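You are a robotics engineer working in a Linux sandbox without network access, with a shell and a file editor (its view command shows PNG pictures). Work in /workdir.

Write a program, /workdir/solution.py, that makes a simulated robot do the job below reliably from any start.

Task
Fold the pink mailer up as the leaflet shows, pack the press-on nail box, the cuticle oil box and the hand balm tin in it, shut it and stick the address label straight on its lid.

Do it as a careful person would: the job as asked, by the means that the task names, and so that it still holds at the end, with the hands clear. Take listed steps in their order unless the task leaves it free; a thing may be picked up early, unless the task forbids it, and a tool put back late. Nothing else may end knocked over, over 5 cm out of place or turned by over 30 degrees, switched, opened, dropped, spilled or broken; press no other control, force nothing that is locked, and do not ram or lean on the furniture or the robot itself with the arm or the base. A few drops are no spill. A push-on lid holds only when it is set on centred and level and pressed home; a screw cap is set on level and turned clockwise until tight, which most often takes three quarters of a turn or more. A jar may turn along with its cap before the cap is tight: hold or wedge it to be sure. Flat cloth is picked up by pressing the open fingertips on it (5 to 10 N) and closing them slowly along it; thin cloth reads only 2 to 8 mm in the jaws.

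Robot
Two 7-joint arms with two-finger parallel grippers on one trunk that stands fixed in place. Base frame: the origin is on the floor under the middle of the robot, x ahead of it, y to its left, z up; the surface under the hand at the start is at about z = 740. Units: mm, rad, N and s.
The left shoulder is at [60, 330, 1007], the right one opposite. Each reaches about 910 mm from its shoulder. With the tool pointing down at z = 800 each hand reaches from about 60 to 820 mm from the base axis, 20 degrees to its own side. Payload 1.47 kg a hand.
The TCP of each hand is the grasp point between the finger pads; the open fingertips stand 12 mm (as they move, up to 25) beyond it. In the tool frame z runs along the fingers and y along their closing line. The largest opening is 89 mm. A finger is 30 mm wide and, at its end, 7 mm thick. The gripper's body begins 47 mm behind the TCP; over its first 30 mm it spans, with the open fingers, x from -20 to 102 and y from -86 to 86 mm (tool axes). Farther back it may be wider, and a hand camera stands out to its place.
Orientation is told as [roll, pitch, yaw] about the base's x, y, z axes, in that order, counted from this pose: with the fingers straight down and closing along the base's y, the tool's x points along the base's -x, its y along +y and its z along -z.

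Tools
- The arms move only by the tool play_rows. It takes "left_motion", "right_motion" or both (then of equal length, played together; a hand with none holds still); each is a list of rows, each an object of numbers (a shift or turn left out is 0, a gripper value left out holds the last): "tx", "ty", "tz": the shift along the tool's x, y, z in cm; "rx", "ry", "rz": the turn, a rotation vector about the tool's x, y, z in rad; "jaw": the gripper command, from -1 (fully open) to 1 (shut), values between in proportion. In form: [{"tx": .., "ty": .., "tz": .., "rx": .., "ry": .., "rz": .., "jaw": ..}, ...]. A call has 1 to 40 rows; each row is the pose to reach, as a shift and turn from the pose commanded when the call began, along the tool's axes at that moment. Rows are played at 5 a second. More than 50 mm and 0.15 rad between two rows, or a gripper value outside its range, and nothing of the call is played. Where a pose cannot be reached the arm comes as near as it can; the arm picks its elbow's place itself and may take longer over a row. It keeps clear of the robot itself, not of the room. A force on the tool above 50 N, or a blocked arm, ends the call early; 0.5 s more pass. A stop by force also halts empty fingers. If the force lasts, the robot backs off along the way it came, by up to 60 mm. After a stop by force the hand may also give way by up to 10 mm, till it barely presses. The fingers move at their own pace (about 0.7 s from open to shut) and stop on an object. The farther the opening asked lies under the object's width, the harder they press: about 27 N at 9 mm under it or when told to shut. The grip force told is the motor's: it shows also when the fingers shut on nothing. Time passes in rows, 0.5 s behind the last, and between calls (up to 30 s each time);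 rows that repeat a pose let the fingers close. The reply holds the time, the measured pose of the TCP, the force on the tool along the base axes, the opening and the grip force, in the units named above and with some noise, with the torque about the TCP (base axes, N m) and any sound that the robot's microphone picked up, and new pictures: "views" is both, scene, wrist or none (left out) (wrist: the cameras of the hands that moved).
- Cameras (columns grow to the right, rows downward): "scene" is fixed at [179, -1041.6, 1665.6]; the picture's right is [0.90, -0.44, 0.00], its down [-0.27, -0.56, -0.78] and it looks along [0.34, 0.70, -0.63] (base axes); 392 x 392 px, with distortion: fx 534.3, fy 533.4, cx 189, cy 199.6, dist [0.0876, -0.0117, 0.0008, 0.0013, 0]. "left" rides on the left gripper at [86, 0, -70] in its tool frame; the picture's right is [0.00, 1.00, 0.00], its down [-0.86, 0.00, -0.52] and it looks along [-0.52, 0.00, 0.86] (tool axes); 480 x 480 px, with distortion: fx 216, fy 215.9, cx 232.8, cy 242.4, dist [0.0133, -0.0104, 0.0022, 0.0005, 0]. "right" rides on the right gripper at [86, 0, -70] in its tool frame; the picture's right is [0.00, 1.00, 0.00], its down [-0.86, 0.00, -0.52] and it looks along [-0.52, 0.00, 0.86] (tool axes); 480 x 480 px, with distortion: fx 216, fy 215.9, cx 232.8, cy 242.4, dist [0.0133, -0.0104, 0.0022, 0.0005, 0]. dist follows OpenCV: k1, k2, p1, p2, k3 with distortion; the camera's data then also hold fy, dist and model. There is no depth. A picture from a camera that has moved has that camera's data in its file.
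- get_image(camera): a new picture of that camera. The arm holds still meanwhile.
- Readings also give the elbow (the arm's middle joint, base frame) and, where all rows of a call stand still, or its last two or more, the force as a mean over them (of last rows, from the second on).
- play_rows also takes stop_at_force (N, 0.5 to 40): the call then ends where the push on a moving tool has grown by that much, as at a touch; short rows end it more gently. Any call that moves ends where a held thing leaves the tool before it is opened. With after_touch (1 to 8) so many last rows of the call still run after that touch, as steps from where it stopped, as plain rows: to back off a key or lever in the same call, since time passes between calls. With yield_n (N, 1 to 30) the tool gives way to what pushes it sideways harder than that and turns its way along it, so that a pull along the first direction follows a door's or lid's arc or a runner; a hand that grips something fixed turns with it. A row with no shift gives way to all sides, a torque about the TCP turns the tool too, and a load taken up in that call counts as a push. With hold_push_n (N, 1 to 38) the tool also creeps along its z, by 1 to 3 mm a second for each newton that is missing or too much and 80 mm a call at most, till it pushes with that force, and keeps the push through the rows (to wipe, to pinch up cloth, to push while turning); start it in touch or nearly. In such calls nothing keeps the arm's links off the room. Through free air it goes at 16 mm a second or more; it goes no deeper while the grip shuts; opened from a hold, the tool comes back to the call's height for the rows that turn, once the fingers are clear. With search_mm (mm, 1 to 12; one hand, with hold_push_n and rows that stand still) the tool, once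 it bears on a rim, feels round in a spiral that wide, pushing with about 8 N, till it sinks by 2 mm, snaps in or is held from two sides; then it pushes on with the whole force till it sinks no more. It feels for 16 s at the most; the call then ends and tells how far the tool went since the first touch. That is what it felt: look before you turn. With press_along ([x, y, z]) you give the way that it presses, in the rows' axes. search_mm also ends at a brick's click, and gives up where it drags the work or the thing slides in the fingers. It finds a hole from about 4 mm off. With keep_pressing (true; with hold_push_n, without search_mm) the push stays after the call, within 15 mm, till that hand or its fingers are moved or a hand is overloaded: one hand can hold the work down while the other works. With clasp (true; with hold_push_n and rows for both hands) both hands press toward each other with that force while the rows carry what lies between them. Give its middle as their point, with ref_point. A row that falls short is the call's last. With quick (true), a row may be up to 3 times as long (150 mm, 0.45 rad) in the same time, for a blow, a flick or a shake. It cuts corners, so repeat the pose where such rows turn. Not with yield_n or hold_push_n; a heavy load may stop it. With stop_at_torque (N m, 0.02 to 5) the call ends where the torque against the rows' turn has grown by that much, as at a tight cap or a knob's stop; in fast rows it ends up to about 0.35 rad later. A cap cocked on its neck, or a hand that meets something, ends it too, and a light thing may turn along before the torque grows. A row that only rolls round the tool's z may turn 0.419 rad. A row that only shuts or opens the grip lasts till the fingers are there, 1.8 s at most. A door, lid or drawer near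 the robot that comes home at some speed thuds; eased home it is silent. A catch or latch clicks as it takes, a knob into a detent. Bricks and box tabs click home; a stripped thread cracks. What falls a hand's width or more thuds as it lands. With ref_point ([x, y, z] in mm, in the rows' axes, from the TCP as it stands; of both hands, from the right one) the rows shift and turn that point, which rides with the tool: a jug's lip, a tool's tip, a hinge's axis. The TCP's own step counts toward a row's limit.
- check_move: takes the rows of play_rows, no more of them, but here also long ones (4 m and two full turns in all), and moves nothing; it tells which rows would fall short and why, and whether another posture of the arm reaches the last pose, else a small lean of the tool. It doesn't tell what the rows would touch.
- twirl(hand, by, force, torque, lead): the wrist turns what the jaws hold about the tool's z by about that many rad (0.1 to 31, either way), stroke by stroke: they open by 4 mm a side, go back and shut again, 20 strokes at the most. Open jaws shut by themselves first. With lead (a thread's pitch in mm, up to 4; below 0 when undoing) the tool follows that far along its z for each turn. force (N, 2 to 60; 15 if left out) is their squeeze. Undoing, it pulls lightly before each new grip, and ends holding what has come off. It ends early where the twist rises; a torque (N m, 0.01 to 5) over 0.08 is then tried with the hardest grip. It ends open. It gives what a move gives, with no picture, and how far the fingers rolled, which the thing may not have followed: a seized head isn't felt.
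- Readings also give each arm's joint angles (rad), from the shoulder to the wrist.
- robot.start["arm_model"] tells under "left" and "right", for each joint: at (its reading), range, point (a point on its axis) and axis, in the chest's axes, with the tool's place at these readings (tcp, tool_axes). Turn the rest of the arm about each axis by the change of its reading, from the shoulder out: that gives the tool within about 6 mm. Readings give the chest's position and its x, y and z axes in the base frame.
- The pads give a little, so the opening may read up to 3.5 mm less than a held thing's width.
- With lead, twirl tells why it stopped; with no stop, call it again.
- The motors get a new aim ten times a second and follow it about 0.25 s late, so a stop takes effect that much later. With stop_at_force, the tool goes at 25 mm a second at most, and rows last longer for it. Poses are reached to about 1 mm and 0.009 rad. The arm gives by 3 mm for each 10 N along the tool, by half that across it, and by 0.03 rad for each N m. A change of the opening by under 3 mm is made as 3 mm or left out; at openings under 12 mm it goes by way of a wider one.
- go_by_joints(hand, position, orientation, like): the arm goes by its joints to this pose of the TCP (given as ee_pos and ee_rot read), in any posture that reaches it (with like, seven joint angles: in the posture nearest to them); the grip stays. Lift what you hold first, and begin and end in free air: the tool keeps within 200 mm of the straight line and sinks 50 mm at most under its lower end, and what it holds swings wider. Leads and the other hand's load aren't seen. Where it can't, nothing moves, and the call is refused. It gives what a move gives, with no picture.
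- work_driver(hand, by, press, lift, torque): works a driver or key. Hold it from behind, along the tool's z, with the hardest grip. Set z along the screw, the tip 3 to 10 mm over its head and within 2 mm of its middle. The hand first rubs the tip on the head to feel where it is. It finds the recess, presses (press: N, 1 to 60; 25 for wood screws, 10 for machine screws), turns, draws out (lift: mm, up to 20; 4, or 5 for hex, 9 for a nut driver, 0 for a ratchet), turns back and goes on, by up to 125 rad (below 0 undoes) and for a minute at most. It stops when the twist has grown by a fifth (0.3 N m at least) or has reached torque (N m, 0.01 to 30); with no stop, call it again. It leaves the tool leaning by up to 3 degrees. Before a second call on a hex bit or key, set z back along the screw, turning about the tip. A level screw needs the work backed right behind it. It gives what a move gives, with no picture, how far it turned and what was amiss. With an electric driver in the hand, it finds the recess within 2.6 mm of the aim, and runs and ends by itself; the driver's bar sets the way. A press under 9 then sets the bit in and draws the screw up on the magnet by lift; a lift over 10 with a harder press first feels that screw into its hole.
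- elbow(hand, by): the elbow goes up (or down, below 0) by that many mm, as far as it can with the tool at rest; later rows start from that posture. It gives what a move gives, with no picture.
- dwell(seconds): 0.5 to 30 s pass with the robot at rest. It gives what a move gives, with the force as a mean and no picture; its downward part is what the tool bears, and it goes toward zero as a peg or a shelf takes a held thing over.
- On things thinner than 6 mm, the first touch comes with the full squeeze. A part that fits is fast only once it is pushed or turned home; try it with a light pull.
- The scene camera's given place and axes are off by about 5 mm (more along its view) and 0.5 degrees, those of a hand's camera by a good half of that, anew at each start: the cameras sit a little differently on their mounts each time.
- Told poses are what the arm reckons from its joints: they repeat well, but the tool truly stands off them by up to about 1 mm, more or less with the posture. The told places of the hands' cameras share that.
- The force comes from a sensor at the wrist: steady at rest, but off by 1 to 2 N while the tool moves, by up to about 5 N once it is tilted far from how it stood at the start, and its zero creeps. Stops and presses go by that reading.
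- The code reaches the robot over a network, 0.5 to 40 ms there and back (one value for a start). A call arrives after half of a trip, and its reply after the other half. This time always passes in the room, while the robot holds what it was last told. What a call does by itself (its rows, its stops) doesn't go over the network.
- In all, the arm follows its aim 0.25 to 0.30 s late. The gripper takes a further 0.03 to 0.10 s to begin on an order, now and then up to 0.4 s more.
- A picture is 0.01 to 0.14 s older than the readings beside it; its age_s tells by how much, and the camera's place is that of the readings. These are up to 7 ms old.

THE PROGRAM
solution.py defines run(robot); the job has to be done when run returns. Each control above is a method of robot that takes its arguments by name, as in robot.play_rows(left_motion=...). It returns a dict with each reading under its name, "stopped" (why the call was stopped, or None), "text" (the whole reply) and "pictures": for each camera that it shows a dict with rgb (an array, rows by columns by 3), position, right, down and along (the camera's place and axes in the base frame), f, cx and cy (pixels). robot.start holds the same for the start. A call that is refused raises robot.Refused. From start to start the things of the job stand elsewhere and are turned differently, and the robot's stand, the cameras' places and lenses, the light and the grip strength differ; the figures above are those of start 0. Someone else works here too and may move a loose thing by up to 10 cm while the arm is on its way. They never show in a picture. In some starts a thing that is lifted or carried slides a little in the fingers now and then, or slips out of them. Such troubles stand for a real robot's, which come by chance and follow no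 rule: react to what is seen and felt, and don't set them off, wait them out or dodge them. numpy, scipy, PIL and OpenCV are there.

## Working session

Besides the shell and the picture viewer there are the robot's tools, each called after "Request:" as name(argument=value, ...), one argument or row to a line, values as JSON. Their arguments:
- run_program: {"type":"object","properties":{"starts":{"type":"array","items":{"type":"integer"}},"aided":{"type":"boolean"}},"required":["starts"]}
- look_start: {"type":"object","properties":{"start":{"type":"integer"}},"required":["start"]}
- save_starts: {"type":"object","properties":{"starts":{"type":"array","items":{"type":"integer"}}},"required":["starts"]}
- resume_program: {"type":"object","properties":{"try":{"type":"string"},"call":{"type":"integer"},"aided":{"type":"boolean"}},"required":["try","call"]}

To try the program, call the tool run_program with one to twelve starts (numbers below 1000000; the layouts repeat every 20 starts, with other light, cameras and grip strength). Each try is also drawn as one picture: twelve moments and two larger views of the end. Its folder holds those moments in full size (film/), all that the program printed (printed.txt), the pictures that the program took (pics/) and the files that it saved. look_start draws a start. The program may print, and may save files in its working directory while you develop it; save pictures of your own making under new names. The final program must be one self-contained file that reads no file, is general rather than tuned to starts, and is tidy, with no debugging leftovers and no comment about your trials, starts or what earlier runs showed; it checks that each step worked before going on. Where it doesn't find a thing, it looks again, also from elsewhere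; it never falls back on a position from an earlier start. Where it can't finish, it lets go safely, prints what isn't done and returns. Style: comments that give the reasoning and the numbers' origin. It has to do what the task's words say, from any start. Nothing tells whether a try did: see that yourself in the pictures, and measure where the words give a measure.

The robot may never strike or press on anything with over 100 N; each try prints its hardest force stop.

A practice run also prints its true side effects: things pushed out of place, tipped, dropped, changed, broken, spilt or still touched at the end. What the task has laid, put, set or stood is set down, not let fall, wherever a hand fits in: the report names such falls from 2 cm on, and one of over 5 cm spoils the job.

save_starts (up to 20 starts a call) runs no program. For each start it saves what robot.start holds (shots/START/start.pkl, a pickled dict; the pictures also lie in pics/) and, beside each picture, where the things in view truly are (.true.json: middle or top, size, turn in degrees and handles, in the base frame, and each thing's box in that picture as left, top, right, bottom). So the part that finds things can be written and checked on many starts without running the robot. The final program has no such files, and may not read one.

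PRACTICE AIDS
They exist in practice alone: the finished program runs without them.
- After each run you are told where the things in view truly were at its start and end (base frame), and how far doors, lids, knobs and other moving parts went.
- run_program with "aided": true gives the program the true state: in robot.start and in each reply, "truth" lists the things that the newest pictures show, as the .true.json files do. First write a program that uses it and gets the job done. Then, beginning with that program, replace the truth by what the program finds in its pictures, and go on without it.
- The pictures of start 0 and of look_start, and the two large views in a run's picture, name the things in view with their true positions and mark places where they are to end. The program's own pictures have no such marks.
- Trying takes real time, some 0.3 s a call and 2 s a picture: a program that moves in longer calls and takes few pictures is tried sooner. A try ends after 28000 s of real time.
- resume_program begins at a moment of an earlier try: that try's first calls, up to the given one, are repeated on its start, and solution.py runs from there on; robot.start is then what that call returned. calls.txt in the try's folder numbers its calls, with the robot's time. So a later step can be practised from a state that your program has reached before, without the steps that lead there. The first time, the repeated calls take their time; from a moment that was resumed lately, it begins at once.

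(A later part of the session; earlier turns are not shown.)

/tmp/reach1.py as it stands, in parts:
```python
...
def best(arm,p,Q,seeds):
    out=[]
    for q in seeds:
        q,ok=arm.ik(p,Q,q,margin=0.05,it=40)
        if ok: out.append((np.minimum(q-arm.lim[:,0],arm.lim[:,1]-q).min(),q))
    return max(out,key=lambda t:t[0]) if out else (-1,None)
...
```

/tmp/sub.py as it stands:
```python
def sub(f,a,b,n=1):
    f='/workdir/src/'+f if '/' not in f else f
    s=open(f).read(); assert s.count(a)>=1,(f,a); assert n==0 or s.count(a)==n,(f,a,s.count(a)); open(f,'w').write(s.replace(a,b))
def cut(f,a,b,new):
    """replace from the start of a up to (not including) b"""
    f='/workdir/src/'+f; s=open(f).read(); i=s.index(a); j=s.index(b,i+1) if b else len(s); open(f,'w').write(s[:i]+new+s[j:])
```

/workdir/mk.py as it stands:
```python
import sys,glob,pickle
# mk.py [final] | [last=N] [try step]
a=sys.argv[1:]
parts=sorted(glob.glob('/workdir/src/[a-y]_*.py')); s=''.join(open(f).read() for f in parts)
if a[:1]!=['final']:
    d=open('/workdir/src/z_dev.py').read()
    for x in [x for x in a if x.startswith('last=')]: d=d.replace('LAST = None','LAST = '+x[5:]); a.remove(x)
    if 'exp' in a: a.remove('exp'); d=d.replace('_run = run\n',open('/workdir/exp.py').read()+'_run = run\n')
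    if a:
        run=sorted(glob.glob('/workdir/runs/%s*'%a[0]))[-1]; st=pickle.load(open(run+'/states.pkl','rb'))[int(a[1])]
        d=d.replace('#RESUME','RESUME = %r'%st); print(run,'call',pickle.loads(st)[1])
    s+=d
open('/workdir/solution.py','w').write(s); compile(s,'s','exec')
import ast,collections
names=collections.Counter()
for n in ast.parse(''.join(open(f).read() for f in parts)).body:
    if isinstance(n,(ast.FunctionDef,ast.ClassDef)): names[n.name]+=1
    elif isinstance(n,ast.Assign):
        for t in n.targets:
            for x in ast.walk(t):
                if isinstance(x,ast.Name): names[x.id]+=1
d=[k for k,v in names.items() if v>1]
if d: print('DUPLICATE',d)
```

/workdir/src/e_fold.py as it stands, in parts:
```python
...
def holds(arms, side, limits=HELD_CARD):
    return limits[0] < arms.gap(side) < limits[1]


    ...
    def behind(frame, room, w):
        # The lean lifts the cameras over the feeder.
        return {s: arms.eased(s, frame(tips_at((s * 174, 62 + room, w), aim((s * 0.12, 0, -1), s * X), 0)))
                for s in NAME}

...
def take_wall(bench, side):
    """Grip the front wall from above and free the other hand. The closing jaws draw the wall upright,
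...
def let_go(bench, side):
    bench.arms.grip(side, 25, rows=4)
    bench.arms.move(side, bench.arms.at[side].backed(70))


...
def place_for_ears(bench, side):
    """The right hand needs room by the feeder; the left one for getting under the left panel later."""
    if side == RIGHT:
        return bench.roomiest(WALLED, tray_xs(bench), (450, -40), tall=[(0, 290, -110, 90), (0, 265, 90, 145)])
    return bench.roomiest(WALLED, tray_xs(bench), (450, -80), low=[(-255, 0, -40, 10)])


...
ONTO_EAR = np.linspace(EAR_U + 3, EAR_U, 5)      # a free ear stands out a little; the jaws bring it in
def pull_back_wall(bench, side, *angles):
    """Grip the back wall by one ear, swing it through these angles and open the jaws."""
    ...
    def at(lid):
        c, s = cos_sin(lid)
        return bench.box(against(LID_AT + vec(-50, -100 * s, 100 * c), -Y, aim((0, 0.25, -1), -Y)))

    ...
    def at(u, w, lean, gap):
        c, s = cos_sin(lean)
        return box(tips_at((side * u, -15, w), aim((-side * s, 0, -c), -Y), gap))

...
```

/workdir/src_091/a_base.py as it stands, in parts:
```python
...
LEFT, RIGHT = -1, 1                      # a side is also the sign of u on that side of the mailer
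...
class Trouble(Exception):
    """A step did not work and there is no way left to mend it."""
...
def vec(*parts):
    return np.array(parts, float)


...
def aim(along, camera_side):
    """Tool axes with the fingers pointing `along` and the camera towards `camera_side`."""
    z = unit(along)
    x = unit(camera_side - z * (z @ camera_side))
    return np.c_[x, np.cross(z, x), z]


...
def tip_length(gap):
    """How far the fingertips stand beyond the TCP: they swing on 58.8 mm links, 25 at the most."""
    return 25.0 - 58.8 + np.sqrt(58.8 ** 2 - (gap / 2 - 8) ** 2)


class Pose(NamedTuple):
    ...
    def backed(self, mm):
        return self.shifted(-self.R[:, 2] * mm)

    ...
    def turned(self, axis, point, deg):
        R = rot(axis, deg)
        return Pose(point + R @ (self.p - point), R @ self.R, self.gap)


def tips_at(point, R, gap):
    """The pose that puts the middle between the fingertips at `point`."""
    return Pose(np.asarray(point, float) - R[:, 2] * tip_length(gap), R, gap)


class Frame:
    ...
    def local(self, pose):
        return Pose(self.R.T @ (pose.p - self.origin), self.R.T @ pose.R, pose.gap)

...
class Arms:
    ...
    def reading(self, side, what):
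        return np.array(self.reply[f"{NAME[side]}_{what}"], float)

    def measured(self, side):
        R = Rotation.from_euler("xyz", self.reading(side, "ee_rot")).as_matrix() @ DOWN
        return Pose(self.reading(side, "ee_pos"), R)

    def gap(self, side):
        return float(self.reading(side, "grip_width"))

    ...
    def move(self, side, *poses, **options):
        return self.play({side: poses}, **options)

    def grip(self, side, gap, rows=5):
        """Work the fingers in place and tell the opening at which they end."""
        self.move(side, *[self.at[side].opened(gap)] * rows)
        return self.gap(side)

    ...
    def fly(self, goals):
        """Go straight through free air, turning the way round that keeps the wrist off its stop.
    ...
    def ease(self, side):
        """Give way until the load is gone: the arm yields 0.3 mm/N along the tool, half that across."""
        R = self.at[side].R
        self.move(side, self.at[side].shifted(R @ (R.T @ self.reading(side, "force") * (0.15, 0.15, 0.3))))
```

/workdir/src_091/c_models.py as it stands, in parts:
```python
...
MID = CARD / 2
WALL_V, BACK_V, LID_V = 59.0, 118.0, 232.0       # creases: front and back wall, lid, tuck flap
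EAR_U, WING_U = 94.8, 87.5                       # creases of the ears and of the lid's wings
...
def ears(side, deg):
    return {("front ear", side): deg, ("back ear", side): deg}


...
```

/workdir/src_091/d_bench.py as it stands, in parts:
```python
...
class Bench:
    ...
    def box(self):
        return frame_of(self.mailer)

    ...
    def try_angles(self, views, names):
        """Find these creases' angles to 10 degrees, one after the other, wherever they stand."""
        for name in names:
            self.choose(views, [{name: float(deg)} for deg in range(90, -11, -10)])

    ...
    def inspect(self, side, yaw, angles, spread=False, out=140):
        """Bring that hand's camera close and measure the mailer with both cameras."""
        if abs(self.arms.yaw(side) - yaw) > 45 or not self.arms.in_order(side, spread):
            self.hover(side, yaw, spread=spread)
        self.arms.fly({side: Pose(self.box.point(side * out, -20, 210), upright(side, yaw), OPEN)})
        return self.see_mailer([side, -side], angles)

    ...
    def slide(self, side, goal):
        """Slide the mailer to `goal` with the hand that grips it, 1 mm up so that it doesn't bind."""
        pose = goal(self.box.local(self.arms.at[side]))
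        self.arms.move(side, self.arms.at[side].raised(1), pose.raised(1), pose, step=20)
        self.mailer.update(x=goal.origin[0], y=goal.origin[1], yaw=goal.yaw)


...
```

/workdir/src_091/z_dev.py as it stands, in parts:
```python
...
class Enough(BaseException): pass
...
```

Request:
resume_program(
  try="091_start170",
  call=102,
  aided=true,
)

```text
start 170: the program ran to its end; ended at 297 s after 52 calls; force stops 1, the hardest at 50 N; side effects: nail mailer is still touched; nail mailer front is still touched; nail mailer right side is still touched; picture: runs/095_start170/film.png
truly, at the start (base frame, mm): pink mailer middle [592.0, -117.0, 741.0], turned -112.0 degrees; press-on nail box middle [588.0, 176.0, 748.0], turned -103.0 degrees; pink mailer inside top [596.0, -119.0, 743.0], turned -112.0 degrees; cuticle oil box middle [664.0, 184.0, 750.0], turned -82.0 degrees; hand balm tin middle [737.0, 144.0, 749.0], turned -86.0 degrees; address label middle [656.0, -427.0, 815.0], turned -103.0 degrees; pink mailer right front ear middle [466.0, -197.0, 741.0], turned to -0.0 degrees (shut 90.0, open 0.0); pink mailer right wall top middle [532.0, -266.0, 741.0], turned to 0.0 degrees (shut 90.0, open 0.0); pink mailer right outer wall middle [544.0, -236.0, 741.0], turned to -0.0 degrees (shut 90.0, open 0.0); pink mailer right inner wall middle [520.0, -296.0, 741.0], turned to 0.0 degrees (shut 90.0, open 0.0); pink mailer front wall middle [510.0, -84.0, 741.0], turned to 0.0 degrees (shut 90.0, open 0.0); pink mailer left front ear middle [557.0, 28.0, 741.0], turned to -0.0 degrees (shut 90.0, open 0.0); pink mailer right back ear middle [627.0, -262.0, 741.0], turned to 0.0 degrees (shut 90.0, open 0.0);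 pink mailer back wall middle [674.0, -150.0, 741.0], turned to -0.0 degrees (shut 90.0, open 0.0); pink mailer left outer wall middle [640.0, 2.0, 741.0], turned to -0.0 degrees (shut 90.0, open 0.0); pink mailer left wall top middle [652.0, 32.0, 741.0], turned to 0.0 degrees (shut 90.0, open 0.0)
truly, at the end (base frame, mm): pink mailer middle [501.0, -101.0, 742.0], turned -88.0 degrees; press-on nail box middle [588.0, 176.0, 748.0], turned -103.0 degrees; pink mailer inside top [505.0, -101.0, 743.0], turned -88.0 degrees; cuticle oil box middle [664.0, 184.0, 750.0], turned -82.0 degrees; hand balm tin middle [737.0, 144.0, 749.0], turned -86.0 degrees; address label middle [656.0, -427.0, 815.0], turned -103.0 degrees; pink mailer right front ear middle [470.0, -200.0, 770.0], turned to 84.3 degrees (shut 90.0, open 0.0); pink mailer right outer wall middle [504.0, -229.0, 742.0], turned to 0.2 degrees (shut 90.0, open 0.0); pink mailer front wall middle [441.0, -103.0, 771.0], turned to 89.1 degrees (shut 90.0, open 0.0); pink mailer right back ear middle [548.0, -198.0, 777.0], turned to 83.5 degrees (shut 90.0, open 0.0); pink mailer left front ear middle [465.0, -5.0, 771.0], turned to 83.9 degrees (shut 90.0, open 0.0); pink mailer right wall top middle [505.0, -262.0, 742.0], turned to 0.0 degrees (shut 90.0, open 0.0); pink mailer right inner wall middle [506.0, -294.0, 742.0], turned to -0.0 degrees (shut 90.0, open 0.0); pink mailer left outer wall middle [497.0, 27.0, 742.0], turned to 0.0 degrees (shut 90.0, open 0.0); pink mailer left back ear middle [543.0, -1.0, 778.0], turned to 81.2 degrees (shut 90.0, open 0.0); pink mailer back wall middle [570.0, -99.0, 770.0], turned to 69.2 degrees (shut 90.0, open 0.0)
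truly, parts that move: pink mailer right front ear turns from 90 (shut) to 0 (open) degrees: -0 at the start, -0 to 91.3 on the way, 84.3 at the end; pink mailer right wall top turns from 90 (shut) to 0 (open) degrees: 0 at the start, 0 to 0 on the way, 0 at the end; pink mailer right outer wall turns from 90 (shut) to 0 (open) degrees: -0 at the start, -0 to 0.7 on the way, 0.2 at the end; pink mailer right inner wall turns from 90 (shut) to 0 (open) degrees: 0 at the start, 0 to 0 on the way, -0 at the end; pink mailer front wall turns from 90 (shut) to 0 (open) degrees: 0 at the start, 0 to 92 on the way, 89.1 at the end; pink mailer left front ear turns from 90 (shut) to 0 (open) degrees: -0 at the start, -0 to 84 on the way, 83.9 at the end; pink mailer right back ear turns from 90 (shut) to 0 (open) degrees: 0 at the start, 0 to 91.1 on the way, 83.5 at the end; pink mailer back wall turns from 90 (shut) to 0 (open) degrees: -0 at the start, -0 to 92.3 on the way, 69.2 at the end
base 67.7/88.0 75.5/91.2 w 3 [-1. -2. 32.] 3.2
still 68.3/87.5 77.8/92.0 w 2 [-4. -1. 37.] 3.2
v8 68.4/87.7 86.8/88.3 w 2 [-3. -1. 33.] 3.5
v8still 68.5/88.3 86.6/92.0 w 2 [ 0. -2. 38.] 3.2
u+2 68.4/88.2 85.4/90.2 w 2 [-2.  1. 33.] 3.2
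u-2 68.1/87.5 77.0/89.7 w 2 [-4. -4. 32.] 3.2
v9stay 68.2/87.7 77.0/89.7 w 2 [-14.  -1.  34.] 3.5
v6stay 67.4/87.7 79.6/90.2 w 2 [-11.   0.  31.] 3.2
w22 67.7/87.8 72.6/90.4 w 2 [-4. -1. 34.] 3.2
w36 68.2/87.8 81.3/89.6 w 5 [-4.  1.  1.] 3.2
base 69.2/88.4 92.3/89.5 w 3 [-4.  0. 31.] 3.5
ENOUGH
```

```bash
cd /workdir; cat > exp.py <<'E'
def square_walls(bench):
    arms = bench.arms
    take_wall(bench, LEFT)
    bench.slide(LEFT, place_for_ears(bench, LEFT))
    bench.inspect(RIGHT, 25, {"back": 5, "lid": 4, "front": 4}, spread=True, out=235)
    def on_tips(tips, gap, lean=3):
        return bench.box(tips_at(tips, aim((0, np.tan(np.radians(lean)), -1), -Y), gap))
    def T(): return '%.1f/%.1f' % (DEV.truth['pink mailer back wall']['now'], DEV.truth['pink mailer front wall']['now'])
    pull_back_wall(bench, RIGHT, 88, 84, 80, 76, 72, 72)
    for name, n, amp in (('27 still', 27, 0), ('27 rock', 27, 4), ('14 still', 14, 0), ('14 rock', 14, 4), ('39 still', 39, 0), ('39 rock', 39, 4), ('39 rock2', 39, 2), ('6 still', 6, 0)):
        t = DEV.truth['pink mailer']; bench.mailer.update(x=t['centre'][0] - 1.3, y=t['centre'][1] + 0.5, yaw=t['yaw'])
        arms.move(RIGHT, on_tips((ONTO_EAR[0], 6, 30), 26), *[on_tips((u, 6, 30), 0) for u in ONTO_EAR])
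        a = T(); hit = None
        with suppress(Trouble):
            hit = arms.move(RIGHT, *[on_tips((EAR_U, np.interp(row / n, (0.35, 0.85), (6, -1)), 30 - 30 * (row + 1) / n), 0, 3 + amp * (0, 1, 2, 1)[row % 4]) for row in range(n)], stop_at_force=40)
        print(name, a, T(), hit, 'w %.0f' % bench.box.local(arms.measured(RIGHT)).backed(-25).p[2], arms.reading(RIGHT, 'force').round(), arms.gap(RIGHT), t['centre'], t['yaw'])
        arms.ease(RIGHT); arms.grip(RIGHT, 26, rows=4)
    raise Enough()
E
python3 mk.py exp 091_start170 5
```

```text
/workdir/runs/091_start170 call 102
```

Request:
resume_program(
  try="091_start170",
  call=102,
  aided=true,
)

```text
start 170: the program ran to its end; ended at 287 s after 40 calls; force stops 0; side effects: nail mailer front is still touched; picture: runs/096_start170/film.png
truly, at the start (base frame, mm): pink mailer middle [592.0, -117.0, 741.0], turned -112.0 degrees; press-on nail box middle [588.0, 176.0, 748.0], turned -103.0 degrees; pink mailer inside top [596.0, -119.0, 743.0], turned -112.0 degrees; cuticle oil box middle [664.0, 184.0, 750.0], turned -82.0 degrees; hand balm tin middle [737.0, 144.0, 749.0], turned -86.0 degrees; address label middle [656.0, -427.0, 815.0], turned -103.0 degrees; pink mailer right front ear middle [466.0, -197.0, 741.0], turned to -0.0 degrees (shut 90.0, open 0.0); pink mailer right wall top middle [532.0, -266.0, 741.0], turned to 0.0 degrees (shut 90.0, open 0.0); pink mailer right outer wall middle [544.0, -236.0, 741.0], turned to -0.0 degrees (shut 90.0, open 0.0); pink mailer right inner wall middle [520.0, -296.0, 741.0], turned to 0.0 degrees (shut 90.0, open 0.0); pink mailer front wall middle [510.0, -84.0, 741.0], turned to 0.0 degrees (shut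 90.0, open 0.0); pink mailer left front ear middle [557.0, 28.0, 741.0], turned to -0.0 degrees (shut 90.0, open 0.0); pink mailer right back ear middle [627.0, -262.0, 741.0], turned to 0.0 degrees (shut 90.0, open 0.0); pink mailer back wall middle [674.0, -150.0, 741.0], turned to -0.0 degrees (shut 90.0, open 0.0); pink mailer left outer wall middle [640.0, 2.0, 741.0], turned to -0.0 degrees (shut 90.0, open 0.0); pink mailer left wall top middle [652.0, 32.0, 741.0], turned to 0.0 degrees (shut 90.0, open 0.0)
truly, at the end (base frame, mm): pink mailer middle [495.0, -106.0, 743.0], turned -90.0 degrees; press-on nail box middle [588.0, 176.0, 748.0], turned -103.0 degrees; pink mailer inside top [499.0, -106.0, 744.0], turned -90.0 degrees; cuticle oil box middle [664.0, 184.0, 750.0], turned -82.0 degrees; hand balm tin middle [737.0, 144.0, 749.0], turned -86.0 degrees; address label middle [656.0, -427.0, 815.0], turned -103.0 degrees; pink mailer right front ear middle [461.0, -203.0, 772.0], turned to 84.3 degrees (shut 90.0, open 0.0); pink mailer right back ear middle [541.0, -204.0, 778.0], turned to 83.5 degrees (shut 90.0, open 0.0); pink mailer right outer wall middle [494.0, -234.0, 743.0], turned to 0.6 degrees (shut 90.0, open 0.0); pink mailer front wall middle [436.0, -106.0, 773.0], turned to 88.2 degrees (shut 90.0, open 0.0); pink mailer left front ear middle [462.0, -8.0, 772.0], turned to 83.9 degrees (shut 90.0, open 0.0); pink mailer right wall top middle [494.0, -267.0, 743.0], turned to -0.1 degrees (shut 90.0, open 0.0); pink mailer right inner wall middle [494.0, -299.0, 744.0], turned to -0.0 degrees (shut 90.0, open 0.0); pink mailer back wall middle [566.0, -106.0, 769.0], turned to 68.3 degrees (shut 90.0, open 0.0); pink mailer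 left outer wall middle [496.0, 22.0, 743.0], turned to 0.2 degrees (shut 90.0, open 0.0); pink mailer left back ear middle [542.0, -7.0, 778.0], turned to 81.3 degrees (shut 90.0, open 0.0)
truly, parts that move: pink mailer right front ear turns from 90 (shut) to 0 (open) degrees: -0 at the start, -0 to 91.3 on the way, 84.3 at the end; pink mailer right wall top turns from 90 (shut) to 0 (open) degrees: 0 at the start, -0.1 to 0 on the way, -0.1 at the end; pink mailer right outer wall turns from 90 (shut) to 0 (open) degrees: -0 at the start, -0 to 0.7 on the way, 0.6 at the end; pink mailer right inner wall turns from 90 (shut) to 0 (open) degrees: 0 at the start, 0 to 0 on the way, -0 at the end; pink mailer front wall turns from 90 (shut) to 0 (open) degrees: 0 at the start, 0 to 92.3 on the way, 88.2 at the end; pink mailer left front ear turns from 90 (shut) to 0 (open) degrees: -0 at the start, -0 to 84 on the way, 83.9 at the end; pink mailer right back ear turns from 90 (shut) to 0 (open) degrees: 0 at the start, 0 to 91.2 on the way, 83.5 at the end; pink mailer back wall turns from 90 (shut) to 0 (open) degrees: -0 at the start, -0 to 86 on the way, 68.3 at the end
27 still 67.2/88.0 84.5/92.3 False w 11 [-0. -2. 21.] 3.2 [495.0, -106.0, 743.0] -90.0
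27 rock 67.4/87.9 81.3/92.2 False w 8 [-0. -0. 16.] 3.2 [495.0, -106.0, 743.0] -90.0
14 still 68.0/88.1 80.8/92.3 False w 11 [-1. -2. 21.] 3.2 [495.0, -106.0, 743.0] -90.0
14 rock 67.4/87.9 80.7/92.2 False w 9 [ 1. -0. 18.] 3.2 [495.0, -106.0, 743.0] -90.0
39 still 67.0/88.0 82.5/92.2 False w 9 [-4. -2. 20.] 3.2 [495.0, -106.0, 743.0] -90.0
39 rock 67.5/88.0 82.7/92.2 False w 6 [-3. -1. 16.] 3.2 [495.0, -106.0, 743.0] -90.0
39 rock2 68.5/88.4 86.0/92.2 False w 8 [-2. -1. 18.] 3.2 [495.0, -106.0, 743.0] -90.0
6 still 68.1/88.2 78.0/92.3 False w 11 [ 1. -2. 23.] 3.2 [495.0, -106.0, 743.0] -90.0
ENOUGH
```

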